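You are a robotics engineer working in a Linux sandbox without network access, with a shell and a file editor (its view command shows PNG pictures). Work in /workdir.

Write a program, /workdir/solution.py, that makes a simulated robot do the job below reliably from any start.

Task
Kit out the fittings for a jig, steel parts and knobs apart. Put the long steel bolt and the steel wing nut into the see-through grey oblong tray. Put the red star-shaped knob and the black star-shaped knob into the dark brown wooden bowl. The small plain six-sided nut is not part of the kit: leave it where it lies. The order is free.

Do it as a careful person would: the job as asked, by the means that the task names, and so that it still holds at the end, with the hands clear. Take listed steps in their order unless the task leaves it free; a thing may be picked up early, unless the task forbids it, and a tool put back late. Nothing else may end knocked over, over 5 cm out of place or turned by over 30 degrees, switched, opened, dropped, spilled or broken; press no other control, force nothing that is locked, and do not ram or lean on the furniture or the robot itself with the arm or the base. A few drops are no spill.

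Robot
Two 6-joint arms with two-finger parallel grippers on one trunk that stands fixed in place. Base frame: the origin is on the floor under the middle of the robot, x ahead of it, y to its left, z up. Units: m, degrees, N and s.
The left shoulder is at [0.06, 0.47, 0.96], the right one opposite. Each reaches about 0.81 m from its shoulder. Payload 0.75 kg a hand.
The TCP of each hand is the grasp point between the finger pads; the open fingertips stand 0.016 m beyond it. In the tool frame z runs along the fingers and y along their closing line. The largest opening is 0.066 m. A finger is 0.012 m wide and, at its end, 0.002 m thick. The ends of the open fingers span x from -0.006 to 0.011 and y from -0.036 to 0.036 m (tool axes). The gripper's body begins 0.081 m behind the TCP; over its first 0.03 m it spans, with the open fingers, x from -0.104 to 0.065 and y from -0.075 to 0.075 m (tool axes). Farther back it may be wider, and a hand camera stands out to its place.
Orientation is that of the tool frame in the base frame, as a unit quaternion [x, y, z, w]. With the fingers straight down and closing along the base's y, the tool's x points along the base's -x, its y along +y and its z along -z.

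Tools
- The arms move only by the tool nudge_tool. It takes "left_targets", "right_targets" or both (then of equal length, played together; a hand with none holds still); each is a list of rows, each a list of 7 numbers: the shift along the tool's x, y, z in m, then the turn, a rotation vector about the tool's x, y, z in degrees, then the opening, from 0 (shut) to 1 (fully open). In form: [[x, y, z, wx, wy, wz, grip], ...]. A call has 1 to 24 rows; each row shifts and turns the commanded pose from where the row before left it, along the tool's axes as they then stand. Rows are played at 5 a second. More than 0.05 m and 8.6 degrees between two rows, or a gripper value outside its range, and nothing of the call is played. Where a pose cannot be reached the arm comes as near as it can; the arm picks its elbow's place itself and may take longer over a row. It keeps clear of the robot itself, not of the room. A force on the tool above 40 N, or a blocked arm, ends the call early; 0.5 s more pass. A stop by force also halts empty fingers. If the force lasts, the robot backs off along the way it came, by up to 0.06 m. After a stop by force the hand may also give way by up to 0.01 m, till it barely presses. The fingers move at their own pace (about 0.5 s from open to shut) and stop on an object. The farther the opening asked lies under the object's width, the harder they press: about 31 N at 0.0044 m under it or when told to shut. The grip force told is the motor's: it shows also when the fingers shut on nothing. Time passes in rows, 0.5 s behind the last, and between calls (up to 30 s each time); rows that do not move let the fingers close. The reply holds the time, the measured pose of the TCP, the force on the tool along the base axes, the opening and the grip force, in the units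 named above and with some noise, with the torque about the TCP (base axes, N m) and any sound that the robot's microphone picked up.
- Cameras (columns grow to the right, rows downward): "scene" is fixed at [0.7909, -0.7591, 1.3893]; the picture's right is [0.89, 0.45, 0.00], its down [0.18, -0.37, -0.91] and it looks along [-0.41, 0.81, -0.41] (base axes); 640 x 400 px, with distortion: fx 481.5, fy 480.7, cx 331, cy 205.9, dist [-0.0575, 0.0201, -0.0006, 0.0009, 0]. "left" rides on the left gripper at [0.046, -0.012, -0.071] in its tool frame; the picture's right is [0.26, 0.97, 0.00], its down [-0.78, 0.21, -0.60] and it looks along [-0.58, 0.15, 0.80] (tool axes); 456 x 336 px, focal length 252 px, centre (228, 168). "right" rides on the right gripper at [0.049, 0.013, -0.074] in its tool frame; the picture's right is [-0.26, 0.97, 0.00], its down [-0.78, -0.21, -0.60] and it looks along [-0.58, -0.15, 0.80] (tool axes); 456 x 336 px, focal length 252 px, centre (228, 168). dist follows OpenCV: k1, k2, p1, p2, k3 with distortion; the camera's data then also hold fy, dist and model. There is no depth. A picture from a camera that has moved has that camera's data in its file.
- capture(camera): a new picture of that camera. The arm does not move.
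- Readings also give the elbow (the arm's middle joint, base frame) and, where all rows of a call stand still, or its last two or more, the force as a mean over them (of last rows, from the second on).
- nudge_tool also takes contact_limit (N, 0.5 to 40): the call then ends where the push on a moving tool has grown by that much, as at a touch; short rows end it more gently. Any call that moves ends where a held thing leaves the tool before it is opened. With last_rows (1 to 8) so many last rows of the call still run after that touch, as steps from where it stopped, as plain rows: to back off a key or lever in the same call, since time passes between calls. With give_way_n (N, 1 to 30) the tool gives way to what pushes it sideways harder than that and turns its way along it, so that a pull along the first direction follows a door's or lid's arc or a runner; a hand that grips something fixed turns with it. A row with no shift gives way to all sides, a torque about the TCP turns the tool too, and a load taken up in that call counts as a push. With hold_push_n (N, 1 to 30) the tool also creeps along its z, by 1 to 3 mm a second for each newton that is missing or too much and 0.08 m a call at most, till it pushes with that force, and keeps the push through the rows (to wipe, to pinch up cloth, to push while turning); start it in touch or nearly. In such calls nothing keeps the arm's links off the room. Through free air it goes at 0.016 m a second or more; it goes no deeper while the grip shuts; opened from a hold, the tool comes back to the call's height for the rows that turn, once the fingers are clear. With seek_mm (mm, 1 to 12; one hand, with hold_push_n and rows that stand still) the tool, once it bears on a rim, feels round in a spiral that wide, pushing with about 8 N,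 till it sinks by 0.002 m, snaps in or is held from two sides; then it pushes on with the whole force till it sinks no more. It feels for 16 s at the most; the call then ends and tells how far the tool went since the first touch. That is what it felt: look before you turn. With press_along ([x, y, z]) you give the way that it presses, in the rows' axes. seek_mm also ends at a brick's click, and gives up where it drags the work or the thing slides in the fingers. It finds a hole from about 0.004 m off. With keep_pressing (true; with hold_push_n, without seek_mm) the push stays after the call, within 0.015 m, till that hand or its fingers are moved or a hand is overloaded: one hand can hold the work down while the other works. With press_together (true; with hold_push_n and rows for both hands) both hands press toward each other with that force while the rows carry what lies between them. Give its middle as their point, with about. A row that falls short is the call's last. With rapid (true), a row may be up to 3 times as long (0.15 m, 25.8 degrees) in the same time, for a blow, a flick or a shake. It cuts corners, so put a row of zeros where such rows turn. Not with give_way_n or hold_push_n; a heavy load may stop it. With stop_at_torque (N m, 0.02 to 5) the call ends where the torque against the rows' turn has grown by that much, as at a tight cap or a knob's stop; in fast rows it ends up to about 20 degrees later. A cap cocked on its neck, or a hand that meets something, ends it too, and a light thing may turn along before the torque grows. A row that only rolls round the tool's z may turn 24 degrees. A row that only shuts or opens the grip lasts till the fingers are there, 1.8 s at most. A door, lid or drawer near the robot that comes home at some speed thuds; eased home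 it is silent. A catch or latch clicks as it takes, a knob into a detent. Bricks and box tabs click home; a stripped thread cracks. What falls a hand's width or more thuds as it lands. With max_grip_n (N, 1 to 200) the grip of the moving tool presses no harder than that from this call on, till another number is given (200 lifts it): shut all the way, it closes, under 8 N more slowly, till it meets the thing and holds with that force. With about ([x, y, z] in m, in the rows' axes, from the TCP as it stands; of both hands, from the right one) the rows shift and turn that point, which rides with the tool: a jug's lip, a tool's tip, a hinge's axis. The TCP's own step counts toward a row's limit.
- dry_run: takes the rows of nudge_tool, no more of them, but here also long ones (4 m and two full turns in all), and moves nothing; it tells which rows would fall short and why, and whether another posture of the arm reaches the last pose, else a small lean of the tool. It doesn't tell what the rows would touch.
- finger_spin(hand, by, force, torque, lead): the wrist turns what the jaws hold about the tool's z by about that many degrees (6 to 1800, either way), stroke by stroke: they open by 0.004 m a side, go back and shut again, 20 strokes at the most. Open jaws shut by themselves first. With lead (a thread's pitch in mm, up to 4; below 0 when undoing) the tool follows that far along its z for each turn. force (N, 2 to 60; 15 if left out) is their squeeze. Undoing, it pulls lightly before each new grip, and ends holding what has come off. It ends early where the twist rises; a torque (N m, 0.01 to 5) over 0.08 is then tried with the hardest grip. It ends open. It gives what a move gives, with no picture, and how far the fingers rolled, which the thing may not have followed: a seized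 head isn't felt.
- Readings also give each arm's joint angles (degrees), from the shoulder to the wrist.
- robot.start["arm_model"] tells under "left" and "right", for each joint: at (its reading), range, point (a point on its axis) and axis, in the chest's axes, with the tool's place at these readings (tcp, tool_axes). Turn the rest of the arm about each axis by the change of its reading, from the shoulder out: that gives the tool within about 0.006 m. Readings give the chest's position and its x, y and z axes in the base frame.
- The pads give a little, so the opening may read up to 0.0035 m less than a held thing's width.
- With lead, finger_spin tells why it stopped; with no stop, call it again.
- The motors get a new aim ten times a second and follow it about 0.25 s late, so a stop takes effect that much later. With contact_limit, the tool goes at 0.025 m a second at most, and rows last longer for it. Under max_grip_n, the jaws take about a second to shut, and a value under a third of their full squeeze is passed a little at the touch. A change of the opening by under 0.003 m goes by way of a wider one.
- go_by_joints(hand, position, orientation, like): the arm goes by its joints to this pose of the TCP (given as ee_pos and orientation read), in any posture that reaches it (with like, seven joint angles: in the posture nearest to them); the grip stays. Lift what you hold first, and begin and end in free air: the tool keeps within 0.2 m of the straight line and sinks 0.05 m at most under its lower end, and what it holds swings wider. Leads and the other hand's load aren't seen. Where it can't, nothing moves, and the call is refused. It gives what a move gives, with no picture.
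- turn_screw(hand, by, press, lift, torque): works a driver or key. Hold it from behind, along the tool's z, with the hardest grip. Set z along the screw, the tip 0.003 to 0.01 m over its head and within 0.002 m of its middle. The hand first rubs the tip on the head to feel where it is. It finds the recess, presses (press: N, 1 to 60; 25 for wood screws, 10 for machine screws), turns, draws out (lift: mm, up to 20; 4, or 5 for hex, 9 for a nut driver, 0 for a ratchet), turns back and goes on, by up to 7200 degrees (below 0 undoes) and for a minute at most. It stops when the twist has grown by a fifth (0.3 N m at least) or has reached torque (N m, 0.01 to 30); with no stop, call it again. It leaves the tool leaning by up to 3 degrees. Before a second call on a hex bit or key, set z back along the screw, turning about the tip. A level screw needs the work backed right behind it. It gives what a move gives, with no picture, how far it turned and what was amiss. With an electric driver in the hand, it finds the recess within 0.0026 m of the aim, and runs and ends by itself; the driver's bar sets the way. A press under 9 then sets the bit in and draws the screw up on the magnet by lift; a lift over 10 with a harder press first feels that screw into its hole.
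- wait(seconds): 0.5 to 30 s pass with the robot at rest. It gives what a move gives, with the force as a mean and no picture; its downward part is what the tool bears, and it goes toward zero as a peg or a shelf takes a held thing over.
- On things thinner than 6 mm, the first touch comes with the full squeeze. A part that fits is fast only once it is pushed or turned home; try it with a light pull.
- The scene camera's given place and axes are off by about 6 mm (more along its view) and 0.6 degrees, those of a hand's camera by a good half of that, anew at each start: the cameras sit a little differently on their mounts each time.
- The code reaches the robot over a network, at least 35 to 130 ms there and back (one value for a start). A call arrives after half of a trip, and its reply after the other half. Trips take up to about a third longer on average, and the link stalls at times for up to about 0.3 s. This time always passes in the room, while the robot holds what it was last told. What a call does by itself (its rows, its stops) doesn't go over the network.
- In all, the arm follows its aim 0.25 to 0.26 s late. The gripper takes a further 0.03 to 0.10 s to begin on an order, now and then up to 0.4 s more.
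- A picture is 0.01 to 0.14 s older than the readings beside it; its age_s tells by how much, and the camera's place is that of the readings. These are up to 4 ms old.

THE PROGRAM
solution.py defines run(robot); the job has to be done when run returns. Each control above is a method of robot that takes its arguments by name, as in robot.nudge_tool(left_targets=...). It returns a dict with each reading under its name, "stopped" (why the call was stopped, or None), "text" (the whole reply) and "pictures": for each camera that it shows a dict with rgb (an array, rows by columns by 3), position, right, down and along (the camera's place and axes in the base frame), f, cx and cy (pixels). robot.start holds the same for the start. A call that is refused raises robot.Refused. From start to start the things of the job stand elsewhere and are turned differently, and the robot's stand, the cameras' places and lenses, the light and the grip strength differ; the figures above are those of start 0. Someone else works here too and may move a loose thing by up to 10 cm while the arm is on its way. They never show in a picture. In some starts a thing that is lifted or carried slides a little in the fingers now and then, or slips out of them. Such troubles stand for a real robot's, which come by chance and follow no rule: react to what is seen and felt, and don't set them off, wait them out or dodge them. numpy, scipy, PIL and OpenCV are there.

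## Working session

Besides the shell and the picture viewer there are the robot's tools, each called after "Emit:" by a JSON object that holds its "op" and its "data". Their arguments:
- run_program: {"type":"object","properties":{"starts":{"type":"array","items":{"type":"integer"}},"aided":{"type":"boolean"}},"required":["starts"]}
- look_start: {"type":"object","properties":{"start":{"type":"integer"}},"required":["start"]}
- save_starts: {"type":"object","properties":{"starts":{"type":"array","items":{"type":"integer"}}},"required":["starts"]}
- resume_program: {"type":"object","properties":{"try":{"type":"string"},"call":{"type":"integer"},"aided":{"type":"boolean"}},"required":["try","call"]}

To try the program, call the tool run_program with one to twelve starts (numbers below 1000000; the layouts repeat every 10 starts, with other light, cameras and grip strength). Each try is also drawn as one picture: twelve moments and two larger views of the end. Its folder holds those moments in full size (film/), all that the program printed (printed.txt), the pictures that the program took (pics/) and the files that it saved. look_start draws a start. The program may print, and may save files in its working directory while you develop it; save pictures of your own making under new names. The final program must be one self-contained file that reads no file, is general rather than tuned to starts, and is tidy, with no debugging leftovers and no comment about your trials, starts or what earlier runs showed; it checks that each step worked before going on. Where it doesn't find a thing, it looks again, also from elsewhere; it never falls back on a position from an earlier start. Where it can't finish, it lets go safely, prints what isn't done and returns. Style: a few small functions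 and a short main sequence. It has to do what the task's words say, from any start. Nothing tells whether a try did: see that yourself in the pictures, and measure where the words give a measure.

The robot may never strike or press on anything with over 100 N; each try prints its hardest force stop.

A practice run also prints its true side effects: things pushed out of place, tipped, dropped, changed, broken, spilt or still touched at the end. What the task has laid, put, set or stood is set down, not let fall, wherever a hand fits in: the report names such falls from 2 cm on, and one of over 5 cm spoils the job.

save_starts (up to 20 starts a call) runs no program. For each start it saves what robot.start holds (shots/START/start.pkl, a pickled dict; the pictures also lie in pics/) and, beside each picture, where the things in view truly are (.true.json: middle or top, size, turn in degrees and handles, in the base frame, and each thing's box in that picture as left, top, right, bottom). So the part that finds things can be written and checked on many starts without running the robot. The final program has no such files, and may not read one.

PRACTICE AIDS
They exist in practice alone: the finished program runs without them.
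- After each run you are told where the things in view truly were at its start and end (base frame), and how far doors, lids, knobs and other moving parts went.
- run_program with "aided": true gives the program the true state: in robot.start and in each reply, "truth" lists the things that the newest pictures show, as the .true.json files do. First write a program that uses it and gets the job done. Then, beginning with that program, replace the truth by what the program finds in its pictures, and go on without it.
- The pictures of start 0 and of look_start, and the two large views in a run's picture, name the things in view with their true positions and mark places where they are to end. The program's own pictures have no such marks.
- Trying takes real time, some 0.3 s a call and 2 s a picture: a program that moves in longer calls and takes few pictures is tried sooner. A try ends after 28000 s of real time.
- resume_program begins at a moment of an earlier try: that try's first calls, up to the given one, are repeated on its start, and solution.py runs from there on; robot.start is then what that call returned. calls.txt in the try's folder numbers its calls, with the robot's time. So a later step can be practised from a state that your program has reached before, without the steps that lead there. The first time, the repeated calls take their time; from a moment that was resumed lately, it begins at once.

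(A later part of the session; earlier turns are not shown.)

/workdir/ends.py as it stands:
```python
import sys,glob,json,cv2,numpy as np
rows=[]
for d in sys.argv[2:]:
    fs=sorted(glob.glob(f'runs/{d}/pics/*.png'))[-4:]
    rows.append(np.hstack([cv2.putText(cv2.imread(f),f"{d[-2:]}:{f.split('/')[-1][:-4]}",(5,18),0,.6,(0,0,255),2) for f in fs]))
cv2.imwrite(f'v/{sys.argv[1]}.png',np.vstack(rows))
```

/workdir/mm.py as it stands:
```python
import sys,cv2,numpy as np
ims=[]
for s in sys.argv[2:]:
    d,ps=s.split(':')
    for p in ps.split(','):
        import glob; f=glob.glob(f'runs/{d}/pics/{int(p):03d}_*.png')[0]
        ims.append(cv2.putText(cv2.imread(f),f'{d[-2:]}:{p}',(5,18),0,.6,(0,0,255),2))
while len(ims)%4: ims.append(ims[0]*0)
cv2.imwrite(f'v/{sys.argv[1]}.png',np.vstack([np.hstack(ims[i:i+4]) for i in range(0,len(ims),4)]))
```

View /workdir/v/a.png

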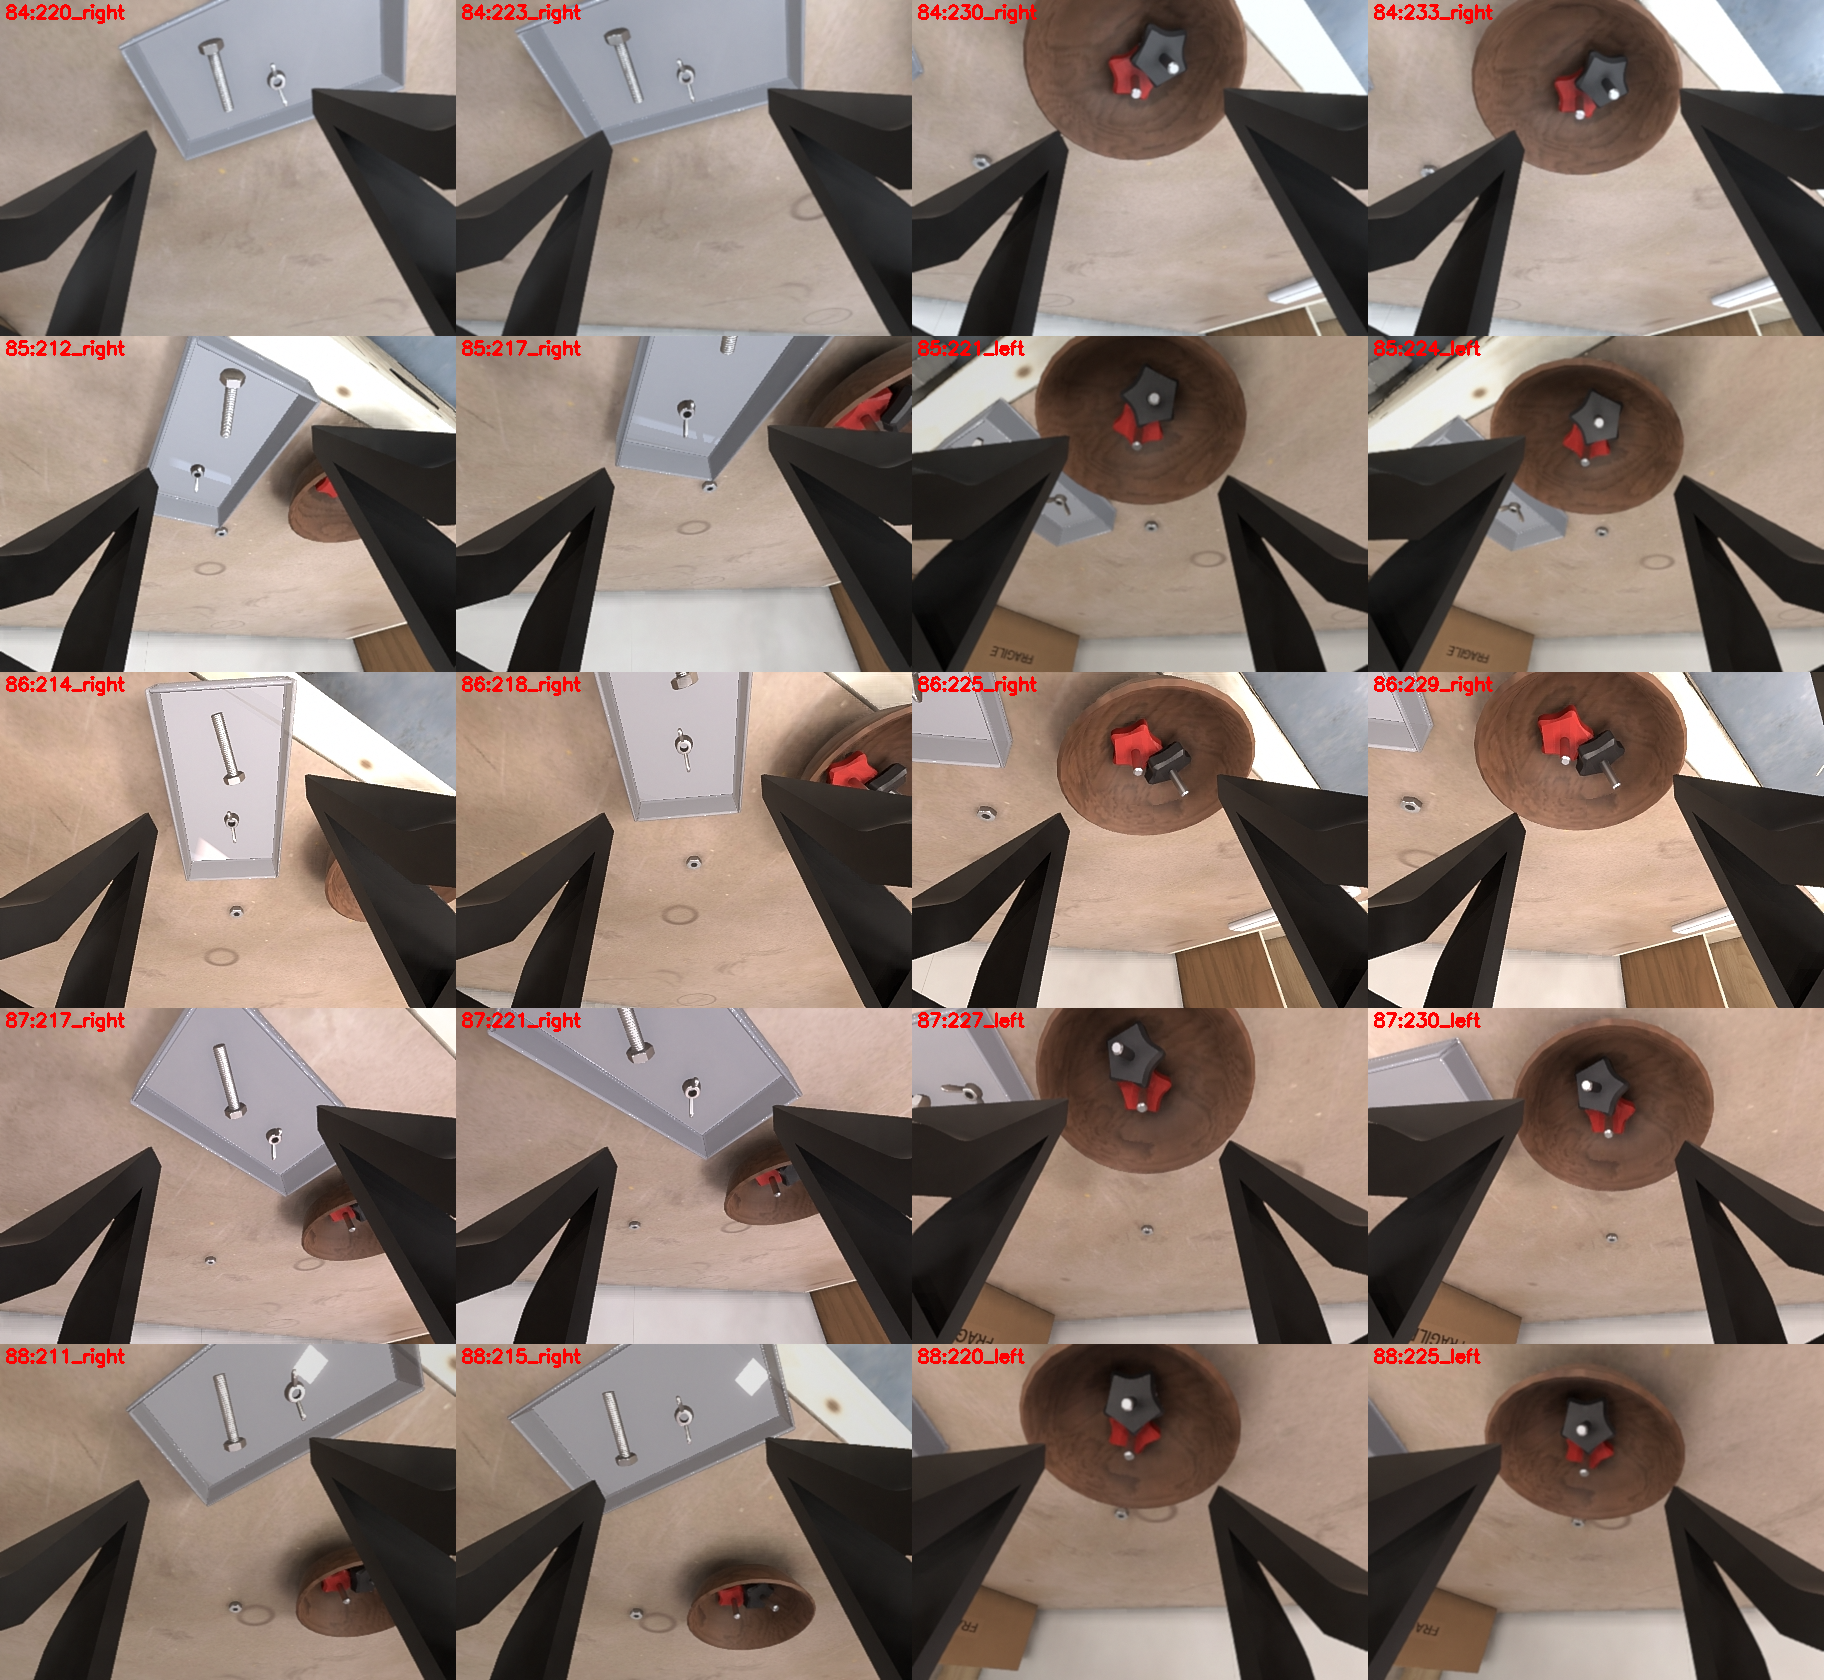

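View /workdir/v/b.png

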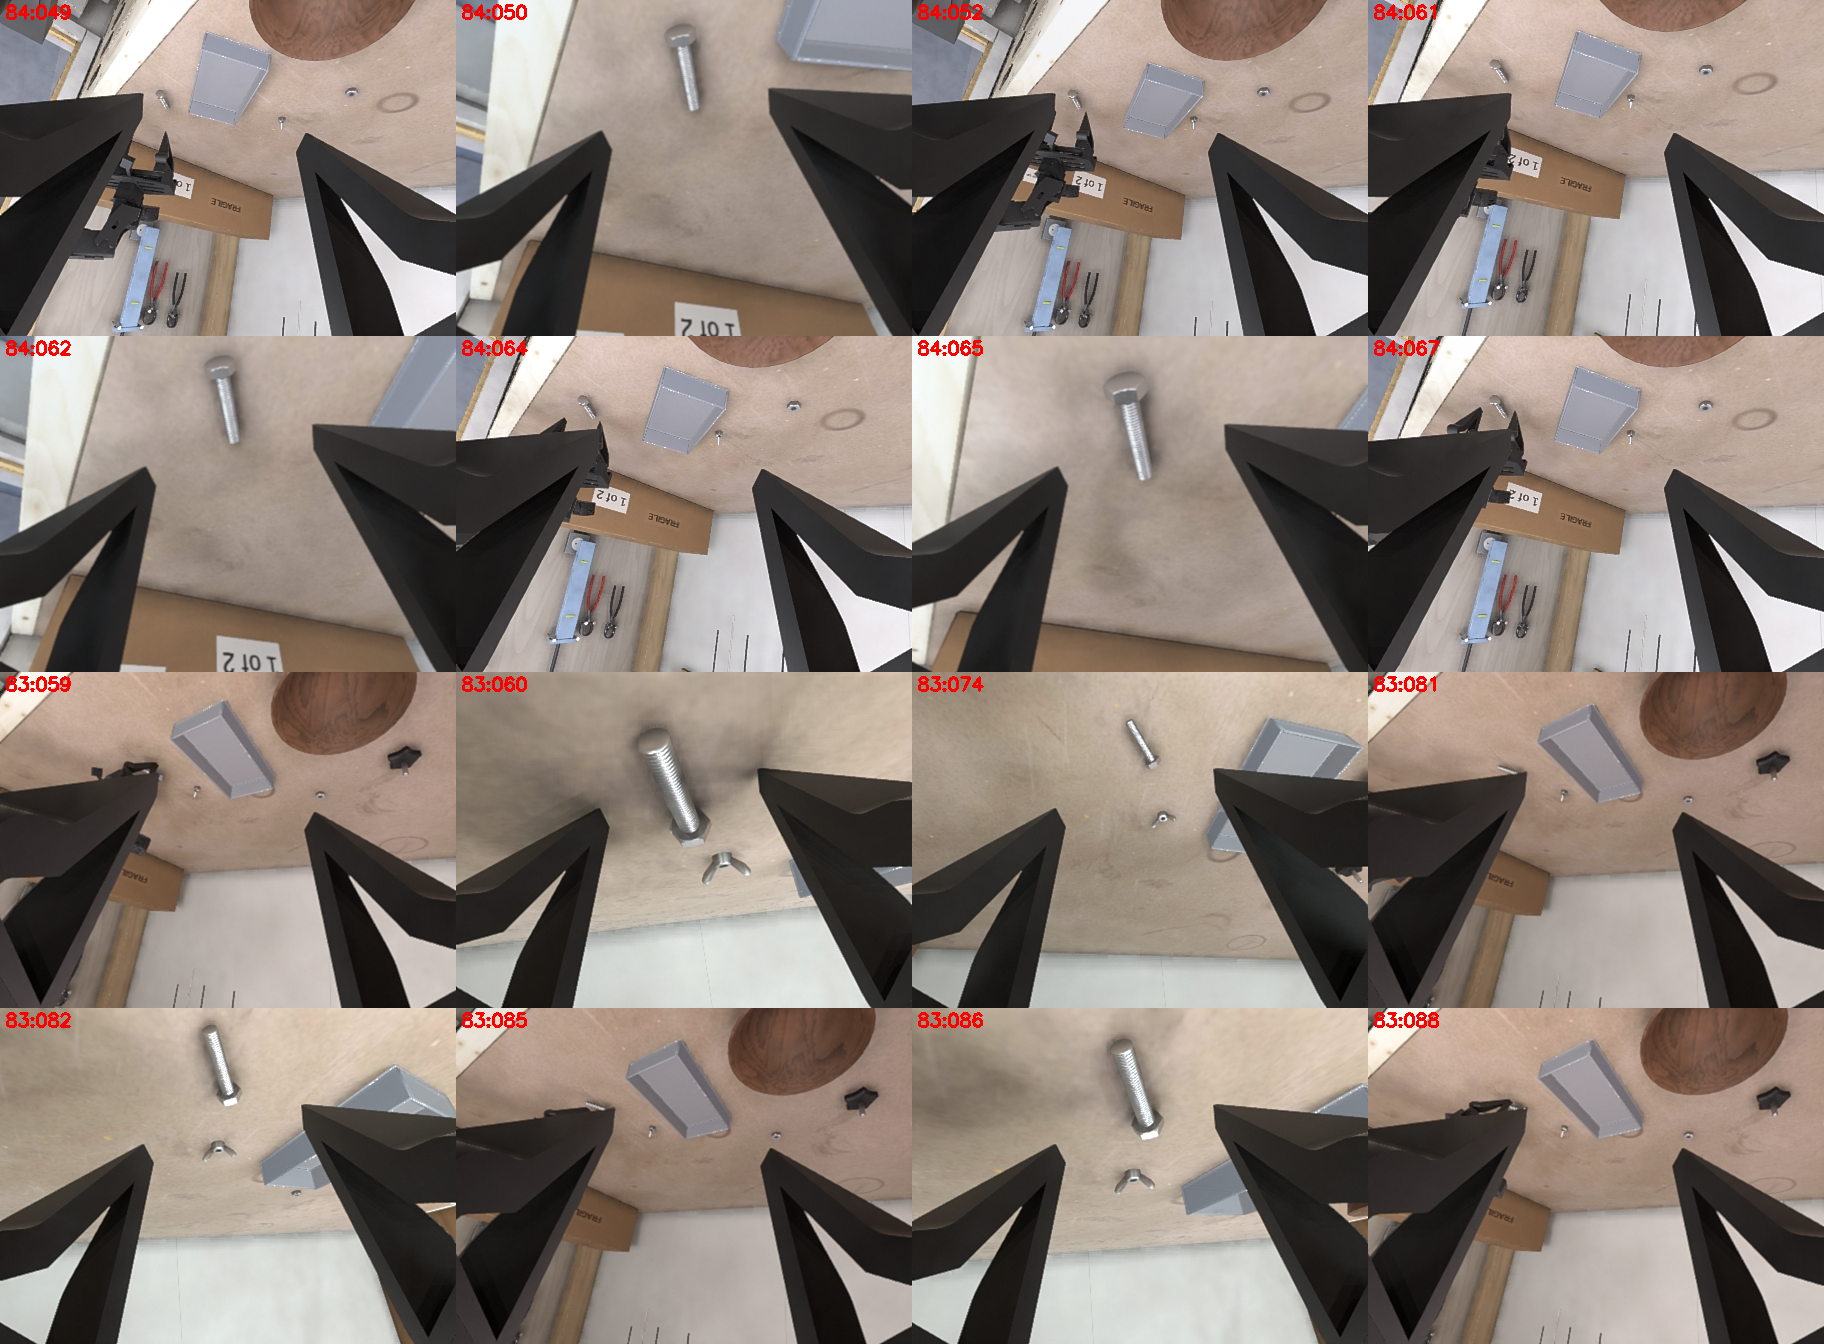

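Emit:
{"op": "run_program", "data": {"starts": [89,90,91,92,93]}}

```text
start 89: the program ran to its end; ended at 273 s after 218 calls; force stops 0; side effects: none; picture: runs/042_start89/film.png
truly, at the start (base frame, m): bolt middle [0.615, -0.397, 0.939], turned 148.0 degrees; clear parts tray middle [0.526, -0.193, 0.947], turned 102.0 degrees; wing nut middle [0.523, -0.378, 0.94], turned 122.0 degrees; star knob middle [0.457, 0.187, 0.95], turned -79.0 degrees; turned walnut bowl middle [0.44, -0.01, 0.957], turned 112.0 degrees; star knob middle [0.624, 0.203, 0.95], turned 12.0 degrees; spare bar lamp middle [0.527, 0.767, 0.941], turned -172.0 degrees
truly, at the end (base frame, m): bolt middle [0.563, -0.191, 0.942], turned -172.0 degrees; clear parts tray middle [0.526, -0.193, 0.947], turned 102.0 degrees; wing nut middle [0.488, -0.2, 0.943], turned -148.0 degrees; star knob middle [0.448, -0.022, 0.956], turned -97.0 degrees; turned walnut bowl middle [0.44, -0.01, 0.957], turned 112.0 degrees; star knob middle [0.44, 0.017, 0.964], turned -12.0 degrees
truly, parts that move: end chest top drawer slides from 0 (shut) to 420 (open) mm: 0 at the start, 0 to 0 on the way, 0 at the end; end chest second drawer slides from 0 (shut) to 420 (open) mm: 0 at the start, 0 to 0 on the way, 0 at the end
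bolt: it is not where it was
The bolt is in the tray.
The wing nut is in the tray.
The red knob is in the bowl.
The black knob is in the bowl.

start 90: the program ran to its end; ended at 298 s after 235 calls; force stops 1, the hardest at 40 N; side effects: none; picture: runs/042_start90/film.png
truly, at the start (base frame, m): bolt middle [0.497, -0.342, 0.939], turned -45.0 degrees; clear parts tray middle [0.593, -0.165, 0.947], turned -107.0 degrees; wing nut middle [0.574, -0.279, 0.94], turned 99.0 degrees; star knob middle [0.459, 0.195, 0.95], turned -117.0 degrees; turned walnut bowl middle [0.522, 0.053, 0.957], turned -168.0 degrees; star knob middle [0.733, 0.203, 0.95], turned 113.0 degrees; spare bar lamp middle [0.527, 0.667, 0.941], turned -172.0 degrees
truly, at the end (base frame, m): bolt middle [0.57, -0.166, 0.942], turned 28.0 degrees; clear parts tray middle [0.592, -0.165, 0.947], turned -107.0 degrees; wing nut middle [0.635, -0.165, 0.943], turned 29.0 degrees; star knob middle [0.527, 0.044, 0.956], turned -131.0 degrees; turned walnut bowl middle [0.522, 0.053, 0.957], turned -168.0 degrees; star knob middle [0.505, 0.074, 0.964], turned 100.0 degrees
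black knob: it is not where it was
The bolt is in the tray.
The wing nut is in the tray.
The red knob is in the bowl.
The black knob is in the bowl.

start 91: the program ran to its end; ended at 236 s after 191 calls; force stops 0; side effects: none; picture: runs/042_start91/film.png
truly, at the start (base frame, m): bolt middle [0.56, -0.307, 0.939], turned 88.0 degrees; clear parts tray middle [0.456, -0.003, 0.947], turned -98.0 degrees; wing nut middle [0.61, -0.059, 0.94], turned 32.0 degrees; star knob middle [0.462, 0.32, 0.95], turned -86.0 degrees; turned walnut bowl middle [0.448, 0.198, 0.957], turned -85.0 degrees; star knob middle [0.633, 0.319, 0.95], turned 127.0 degrees; end chest top drawer middle [0.514, -0.48, 0.785], slid to 0.0 (shut 0.0, open 0.42)
truly, at the end (base frame, m): bolt middle [0.423, 0.012, 0.942], turned 73.0 degrees; clear parts tray middle [0.456, -0.003, 0.947], turned -98.0 degrees; star knob middle [0.436, 0.196, 0.956], turned -55.0 degrees; turned walnut bowl middle [0.448, 0.198, 0.957], turned -85.0 degrees; star knob middle [0.472, 0.196, 0.964], turned 98.0 degrees; end chest top drawer middle [0.514, -0.48, 0.785], slid to 0.0 (shut 0.0, open 0.42)
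truly, parts that move: end chest top drawer slides from 0 (shut) to 420 (open) mm: 0 at the start, 0 to 0 on the way, 0 at the end; end chest second drawer slides from 0 (shut) to 420 (open) mm: 0 at the start, 0 to 0 on the way, 0 at the end; end chest third drawer slides from 0 (shut) to 420 (open) mm: 0 at the start, 0 to 0 on the way, 0 at the end
The bolt is in the tray.
The wing nut is in the tray.
The red knob is in the bowl.
The black knob is in the bowl.

start 92: the program ran to its end; ended at 256 s after 201 calls; force stops 0; side effects: none; picture: runs/042_start92/film.png
truly, at the start (base frame, m): bolt middle [0.69, -0.302, 0.939], turned -125.0 degrees; clear parts tray middle [0.507, -0.135, 0.947], turned 134.0 degrees; wing nut middle [0.762, -0.178, 0.94], turned 154.0 degrees; star knob middle [0.557, 0.244, 0.95], turned -26.0 degrees; turned walnut bowl middle [0.695, 0.103, 0.957], turned -14.0 degrees; star knob middle [0.792, 0.255, 0.95], turned 40.0 degrees
truly, at the end (base frame, m): bolt middle [0.486, -0.162, 0.942], turned -145.0 degrees; clear parts tray middle [0.506, -0.135, 0.947], turned 134.0 degrees; wing nut middle [0.53, -0.114, 0.943], turned -148.0 degrees; star knob middle [0.695, 0.11, 0.956], turned -6.0 degrees; turned walnut bowl middle [0.695, 0.103, 0.957], turned -14.0 degrees; star knob middle [0.672, 0.096, 0.97], turned 15.0 degrees
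truly, parts that move: end chest top drawer slides from 0 (shut) to 420 (open) mm: 0 at the start, 0 to 0 on the way, 0 at the end; end chest second drawer slides from 0 (shut) to 420 (open) mm: 0 at the start, 0 to 0 on the way, 0 at the end
The bolt is in the tray.
The wing nut is in the tray.
The red knob is in the bowl.
The black knob is in the bowl.

start 93: the program ran to its end; ended at 247 s after 199 calls; force stops 0; side effects: none; picture: runs/042_start93/film.png
truly, at the start (base frame, m): bolt middle [0.528, -0.238, 0.939], turned -156.0 degrees; clear parts tray middle [0.556, -0.057, 0.947], turned 89.0 degrees; wing nut middle [0.62, -0.184, 0.94], turned 125.0 degrees; star knob middle [0.518, 0.282, 0.95], turned 180.0 degrees; turned walnut bowl middle [0.509, 0.131, 0.957], turned 159.0 degrees; star knob middle [0.683, 0.197, 0.95], turned 94.0 degrees
truly, at the end (base frame, m): bolt middle [0.521, -0.044, 0.942], turned -159.0 degrees; clear parts tray middle [0.556, -0.057, 0.947], turned 89.0 degrees; wing nut middle [0.596, -0.048, 0.943], turned 177.0 degrees; star knob middle [0.512, 0.123, 0.956], turned 158.0 degrees; turned walnut bowl middle [0.509, 0.131, 0.957], turned 159.0 degrees; star knob middle [0.498, 0.152, 0.966], turned 83.0 degrees; spare bar lamp middle [0.528, 0.667, 0.941], turned -172.0 degrees
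truly, parts that move: narrow chest top drawer slides from 0 (shut) to 420 (open) mm: 0 at the start, 0 to 0 on the way, 0 at the end
The bolt is in the tray.
The wing nut is in the tray.
The red knob is in the bowl.
The black knob is in the bowl.
```

Emit:
{"op": "run_program", "data": {"starts": [94,95,96,97,98]}}

```text
start 94: the program ran to its end; ended at 262 s after 210 calls; force stops 0; side effects: none; picture: runs/043_start94/film.png
truly, at the start (base frame, m): bolt middle [0.411, -0.401, 0.939], turned -48.0 degrees; clear parts tray middle [0.453, -0.252, 0.947], turned -153.0 degrees; wing nut middle [0.612, -0.248, 0.94], turned 146.0 degrees; star knob middle [0.369, 0.185, 0.95], turned -131.0 degrees; turned walnut bowl middle [0.406, -0.033, 0.957], turned -17.0 degrees; star knob middle [0.504, 0.178, 0.95], turned 10.0 degrees; spare bar lamp middle [0.528, 0.667, 0.941], turned -172.0 degrees; nut middle [0.607, -0.1, 0.934], turned 180.0 degrees
truly, at the end (base frame, m): bolt middle [0.509, -0.363, 0.942], turned -10.0 degrees; clear parts tray middle [0.473, -0.333, 0.947], turned -154.0 degrees; wing nut middle [0.474, -0.308, 0.943], turned -158.0 degrees; star knob middle [0.416, -0.04, 0.956], turned -137.0 degrees; turned walnut bowl middle [0.405, -0.031, 0.957], turned -15.0 degrees; star knob middle [0.394, -0.01, 0.964], turned 11.0 degrees; nut middle [0.607, -0.1, 0.934], turned 180.0 degrees; spare bar lamp middle [0.528, 0.667, 0.941], turned -172.0 degrees
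truly, parts that move: end chest top drawer slides from 0 (shut) to 420 (open) mm: 0 at the start, 0 to 0 on the way, 0 at the end; end chest second drawer slides from 0 (shut) to 420 (open) mm: 0 at the start, 0 to 0 on the way, 0 at the end
bolt: the tray is not where it was
The bolt is in the tray.
The wing nut is in the tray.
The red knob is in the bowl.
The black knob is in the bowl.

start 95: the program ran to its end; ended at 245 s after 192 calls; force stops 0; side effects: none; picture: runs/043_start95/film.png
truly, at the start (base frame, m): bolt middle [0.474, -0.334, 0.939], turned -48.0 degrees; clear parts tray middle [0.519, -0.082, 0.948], turned 93.0 degrees; wing nut middle [0.544, -0.295, 0.94], turned 58.0 degrees; star knob middle [0.553, 0.294, 0.95], turned -166.0 degrees; turned walnut bowl middle [0.488, 0.073, 0.957], turned -99.0 degrees; star knob middle [0.631, 0.296, 0.95], turned 116.0 degrees
truly, at the end (base frame, m): bolt middle [0.476, -0.087, 0.942], turned 22.0 degrees; clear parts tray middle [0.519, -0.082, 0.948], turned 93.0 degrees; wing nut middle [0.516, -0.065, 0.943], turned 60.0 degrees; star knob middle [0.494, 0.07, 0.956], turned 175.0 degrees; turned walnut bowl middle [0.488, 0.073, 0.957], turned -99.0 degrees; star knob middle [0.47, 0.092, 0.966], turned 99.0 degrees
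truly, parts that move: end chest top drawer slides from 0 (shut) to 420 (open) mm: 0 at the start, 0 to 0 on the way, 0 at the end; end chest second drawer slides from 0 (shut) to 420 (open) mm: 0 at the start, 0 to 0 on the way, 0 at the end
The bolt is in the tray.
The wing nut is in the tray.
The red knob is in the bowl.
The black knob is in the bowl.

start 96: the program ran to its end; ended at 271 s after 218 calls; force stops 0; side effects: none; picture: runs/043_start96/film.png
truly, at the start (base frame, m): bolt middle [0.369, -0.3, 0.939], turned -121.0 degrees; clear parts tray middle [0.404, -0.151, 0.948], turned -58.0 degrees; wing nut middle [0.566, -0.245, 0.94], turned -49.0 degrees; star knob middle [0.376, 0.218, 0.95], turned -40.0 degrees; turned walnut bowl middle [0.379, 0.03, 0.957], turned 180.0 degrees; star knob middle [0.479, 0.15, 0.95], turned 14.0 degrees; nut middle [0.559, -0.05, 0.934], turned 180.0 degrees; spare bar lamp middle [0.528, 0.717, 0.941], turned -172.0 degrees
truly, at the end (base frame, m): bolt middle [0.376, -0.174, 0.942], turned -138.0 degrees; clear parts tray middle [0.404, -0.151, 0.948], turned -58.0 degrees; wing nut middle [0.432, -0.136, 0.943], turned 21.0 degrees; star knob middle [0.38, 0.015, 0.956], turned -64.0 degrees; turned walnut bowl middle [0.379, 0.03, 0.957], turned 180.0 degrees; star knob middle [0.365, 0.048, 0.964], turned 4.0 degrees; nut middle [0.559, -0.05, 0.934], turned 180.0 degrees
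truly, parts that move: end chest top drawer slides from 0 (shut) to 420 (open) mm: 0 at the start, 0 to 0 on the way, 0 at the end
red knob: it is not where it was
The bolt is in the tray.
The wing nut is in the tray.
The red knob is in the bowl.
The black knob is in the bowl.

start 97: the program ran to its end; ended at 249 s after 202 calls; force stops 0; side effects: none; picture: runs/043_start97/film.png
truly, at the start (base frame, m): bolt middle [0.455, -0.292, 0.939], turned 153.0 degrees; clear parts tray middle [0.448, -0.049, 0.947], turned 170.0 degrees; wing nut middle [0.6, -0.167, 0.94], turned 6.0 degrees; star knob middle [0.512, 0.36, 0.95], turned -39.0 degrees; turned walnut bowl middle [0.506, 0.142, 0.957], turned 93.0 degrees; star knob middle [0.745, 0.245, 0.95], turned -26.0 degrees
truly, at the end (base frame, m): bolt middle [0.435, -0.077, 0.94], turned -131.0 degrees; clear parts tray middle [0.448, -0.049, 0.947], turned 170.0 degrees; wing nut middle [0.473, -0.014, 0.943], turned 29.0 degrees; star knob middle [0.517, 0.134, 0.956], turned -59.0 degrees; turned walnut bowl middle [0.506, 0.142, 0.957], turned 93.0 degrees; star knob middle [0.496, 0.164, 0.964], turned -61.0 degrees; end chest top drawer middle [0.514, -0.38, 0.785], slid to 0.0 (shut 0.0, open 0.42)
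truly, parts that move: end chest top drawer slides from 0 (shut) to 420 (open) mm: 0 at the start, 0 to 0 on the way, 0 at the end; end chest second drawer slides from 0 (shut) to 420 (open) mm: 0 at the start, 0 to 0 on the way, 0 at the end; end chest third drawer slides from 0 (shut) to 420 (open) mm: 0 at the start, 0 to 0 on the way, 0 at the end
black knob: it is not where it was
The bolt is in the tray.
The wing nut is in the tray.
The red knob is in the bowl.
The black knob is in the bowl.

start 98: the program ran to its end; ended at 275 s after 213 calls; force stops 0; side effects: none; picture: runs/043_start98/film.png
truly, at the start (base frame, m): bolt middle [0.485, -0.358, 0.939], turned -124.0 degrees; clear parts tray middle [0.403, -0.12, 0.948], turned -120.0 degrees; wing nut middle [0.424, -0.275, 0.94], turned -156.0 degrees; star knob middle [0.368, 0.223, 0.95], turned -146.0 degrees; turned walnut bowl middle [0.533, 0.088, 0.957], turned 84.0 degrees; star knob middle [0.622, 0.282, 0.95], turned 10.0 degrees
truly, at the end (base frame, m): bolt middle [0.429, -0.135, 0.942], turned -139.0 degrees; clear parts tray middle [0.403, -0.12, 0.948], turned -120.0 degrees; wing nut middle [0.391, -0.101, 0.943], turned -133.0 degrees; star knob middle [0.54, 0.081, 0.956], turned -153.0 degrees; turned walnut bowl middle [0.534, 0.088, 0.957], turned 84.0 degrees; star knob middle [0.511, 0.096, 0.965], turned -23.0 degrees
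truly, parts that move: end chest top drawer slides from 0 (shut) to 420 (open) mm: 0 at the start, 0 to 0 on the way, 0 at the end; end chest second drawer slides from 0 (shut) to 420 (open) mm: 0 at the start, 0 to 0 on the way, 0 at the end
bolt: it is not where it was
The bolt is in the tray.
The wing nut is in the tray.
The red knob is in the bowl.
The black knob is in the bowl.
```

```bash
cd /workdir && python3 ends.py a 042_start89 042_start90 042_start91 042_start92 042_start93; python3 ends.py b 043_start94 043_start95 043_start96 043_start97 043_start98; P=$(ls runs/043_start94/pics/*.png | sed -n 20,23p | xargs -n1 basename | cut -c1-3 | tr '\n' ',' | sed 's/,$//'); python3 mm.py c 043_start94:$P; cmp solution.py final_v4.py && echo same; grep -n -i "stop" runs/042_start90/calls.txt | head -3
```

```text
same
```

View /workdir/v/a.png

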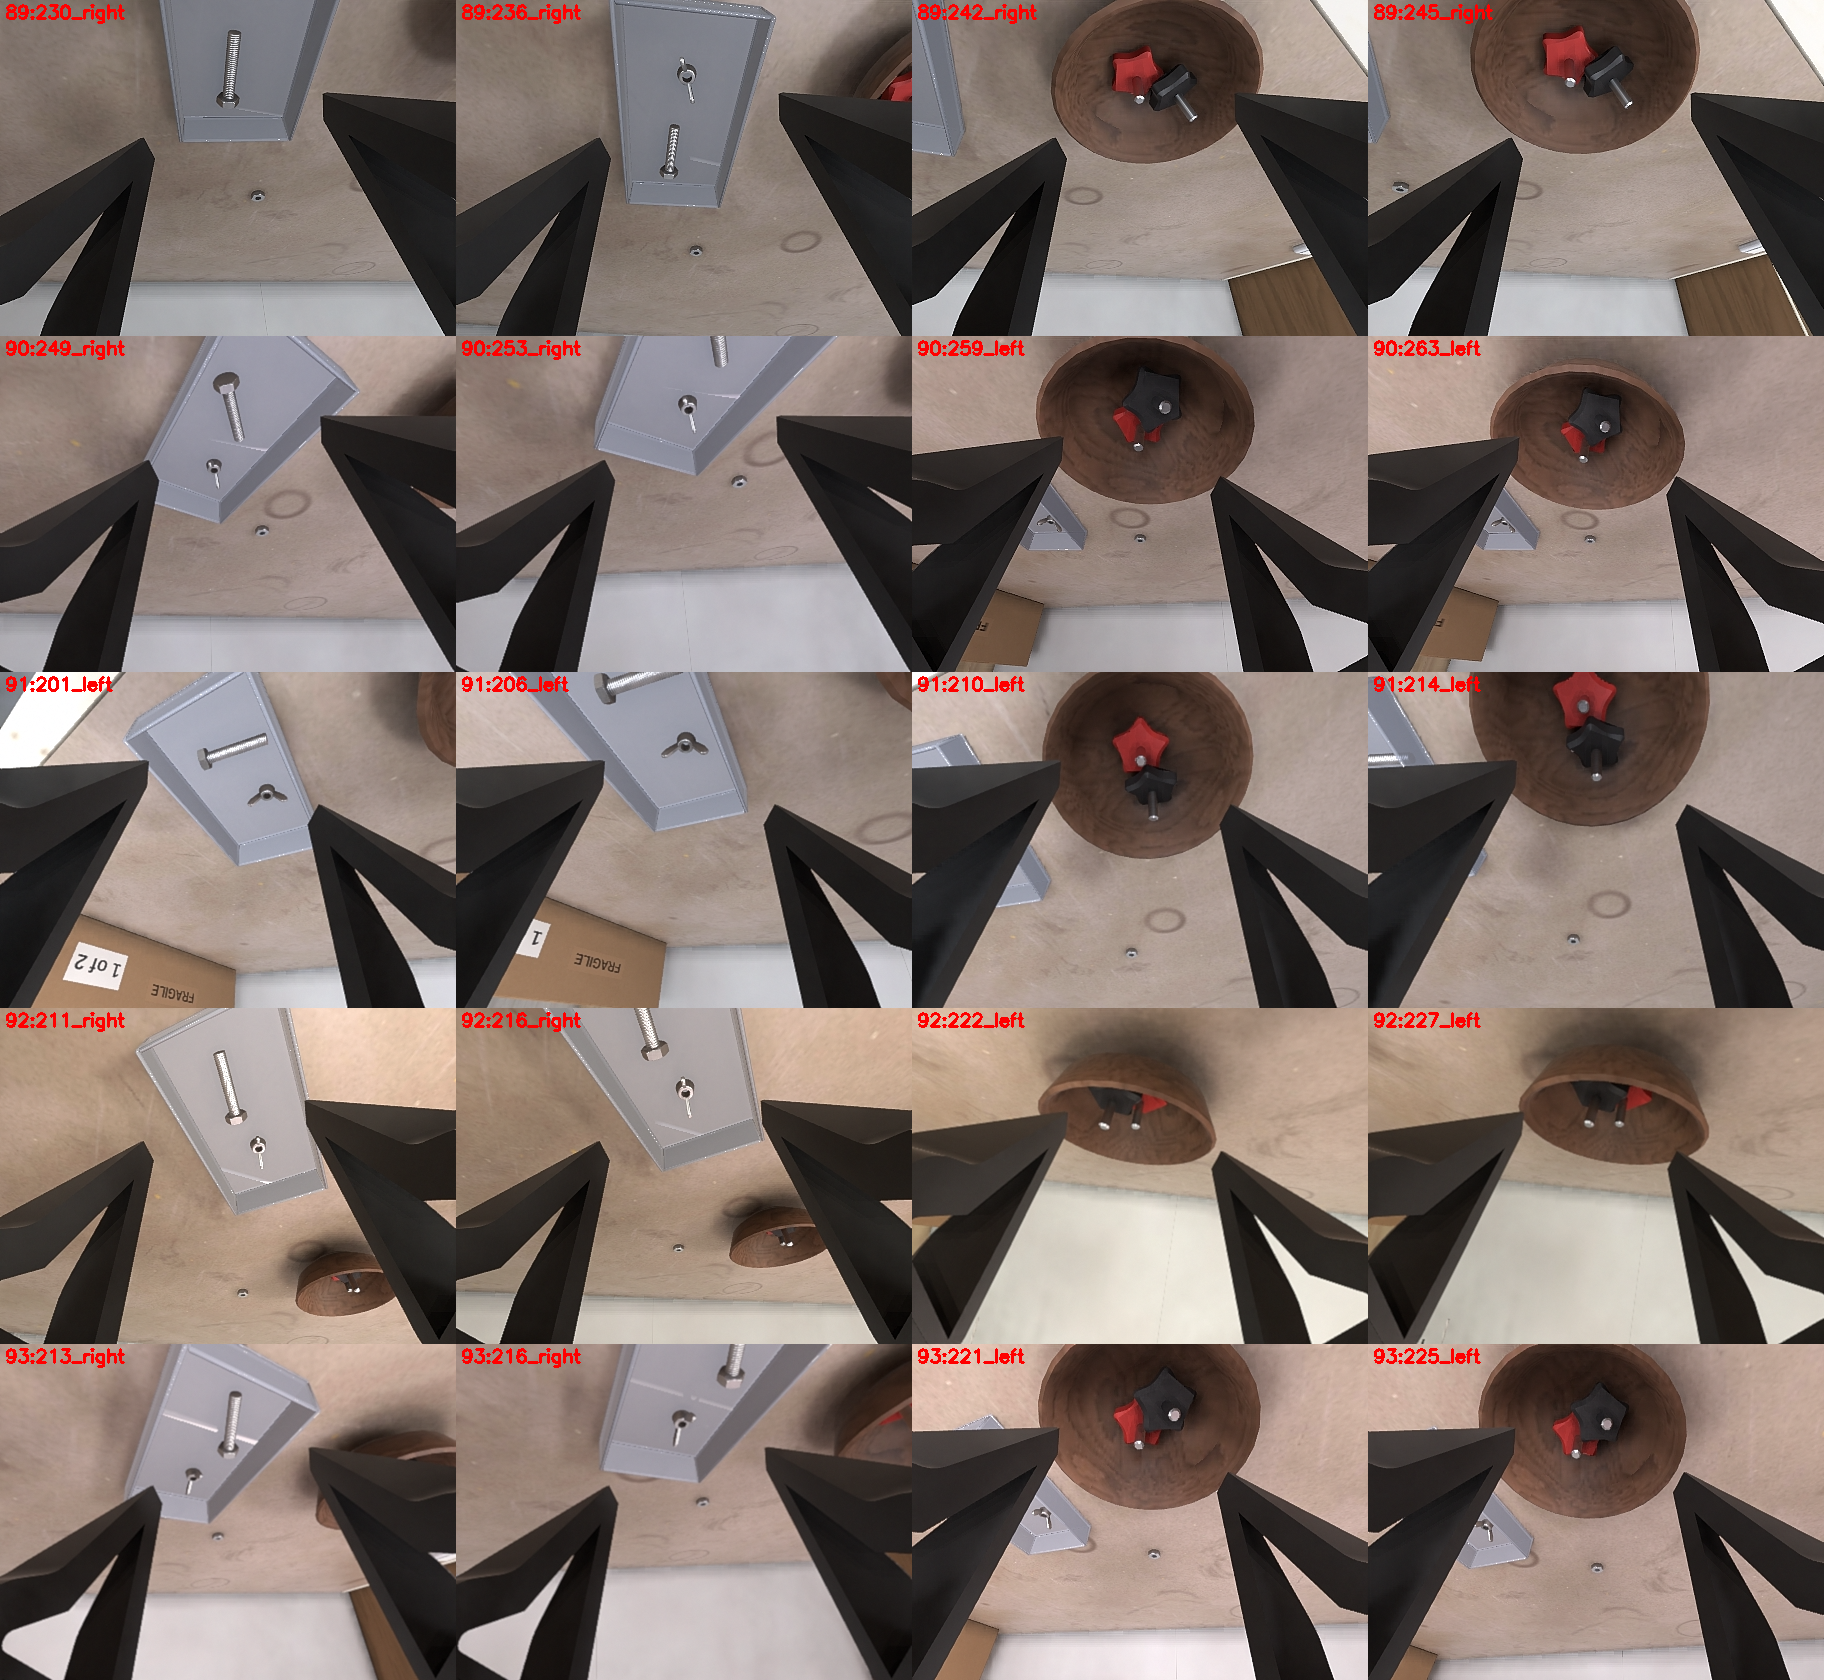

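View /workdir/v/b.png

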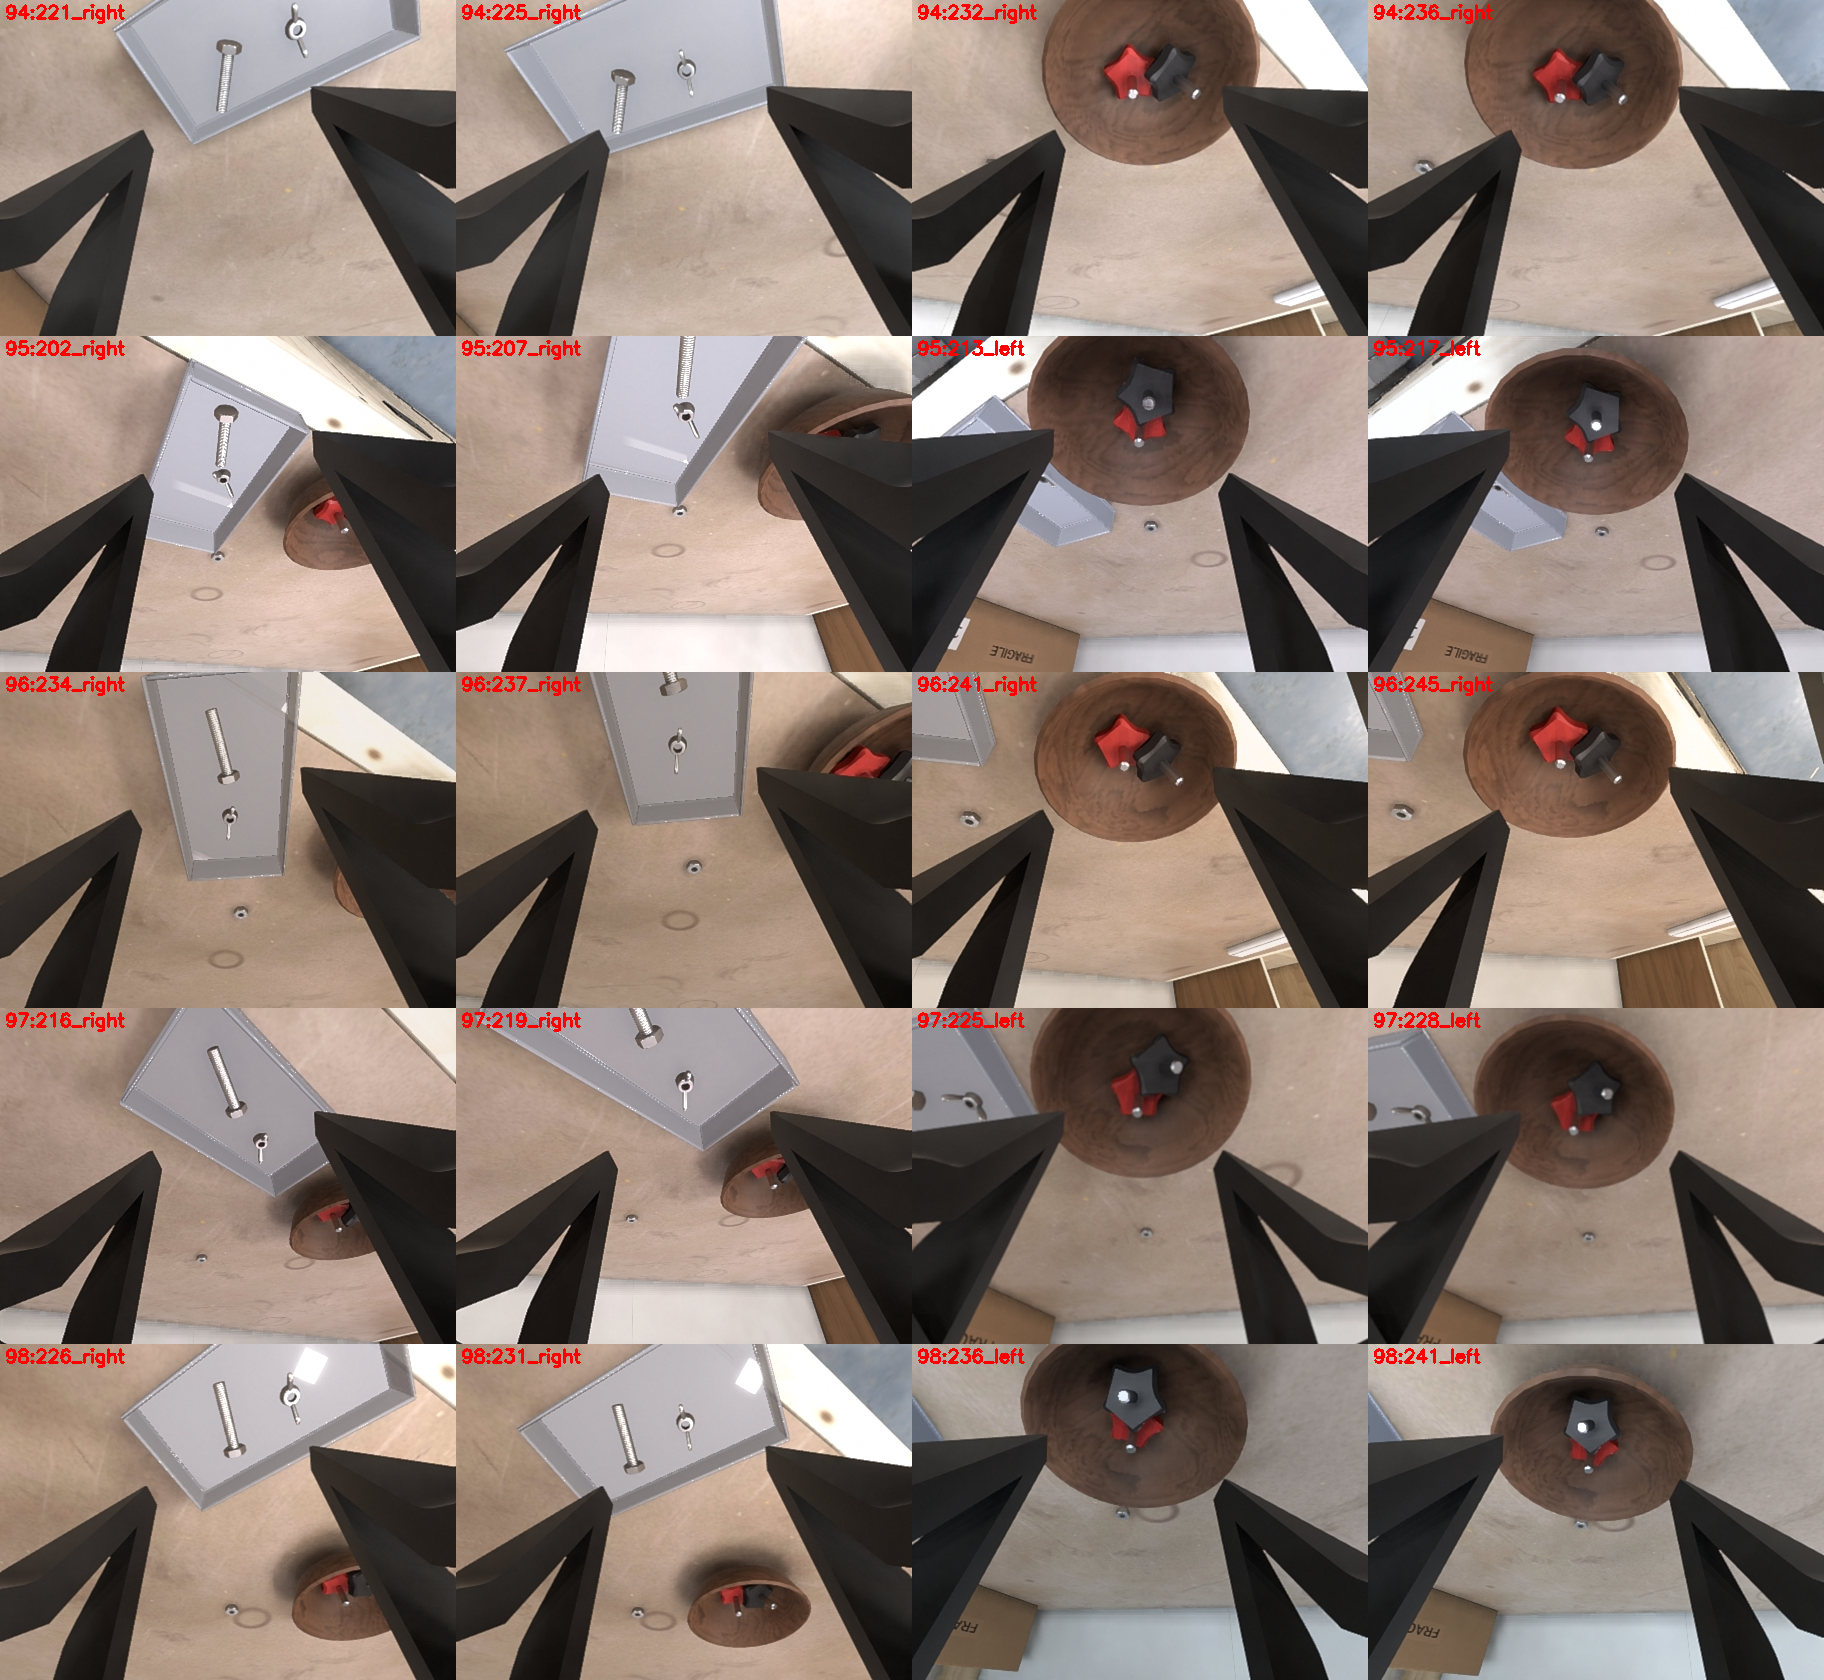

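View /workdir/v/c.png

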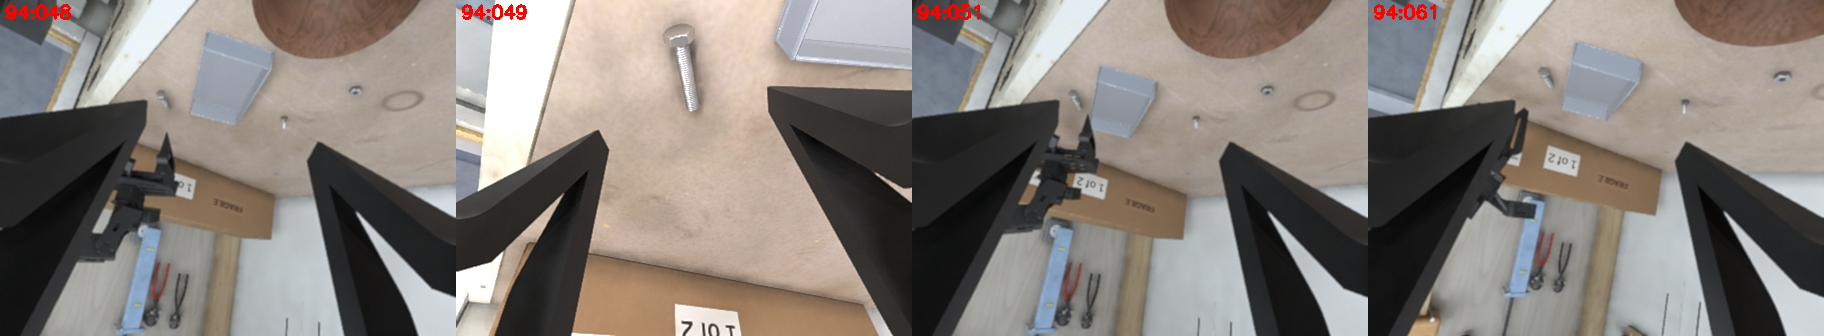

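```bash
cd /workdir && cmp solution.py final_v4.py && grep -n -i -E "debug|pickle|open\(|truth|trial|start [0-9]|imwrite|todo" solution.py | grep -v "trial = \|trial\.\|trials\| trial " ; awk 'length>120' solution.py; grep -n "^import\|^from" solution.py; tail -14 solution.py
```

```text
693:                fit = settle(trial, views, shape.radius / 5)
6:import contextlib
7:import copy
8:import functools
9:import itertools
11:import cv2
12:import numpy as np
13:from scipy.optimize import least_squares
14:from scipy.spatial import KDTree
15:from scipy.spatial.transform import Rotation
        bench.travel(arm, arm.rest_pose())
    except Trouble as trouble:
        print(f"parking: {trouble}")


def run(robot):
    bench = Bench([Arm(robot, "right"), Arm(robot, "left")])
    for name in 2 * list(JOB):          # the second round checks that it all still holds
        kit(bench, name)
    for arm in bench.arms:
        park(bench, arm)
    for name in JOB:
        print(f"The {name} is in the {JOB[name]}." if bench.is_placed(name) else
              f"NOT DONE: the {name} was not seen in the {JOB[name]}.")
```

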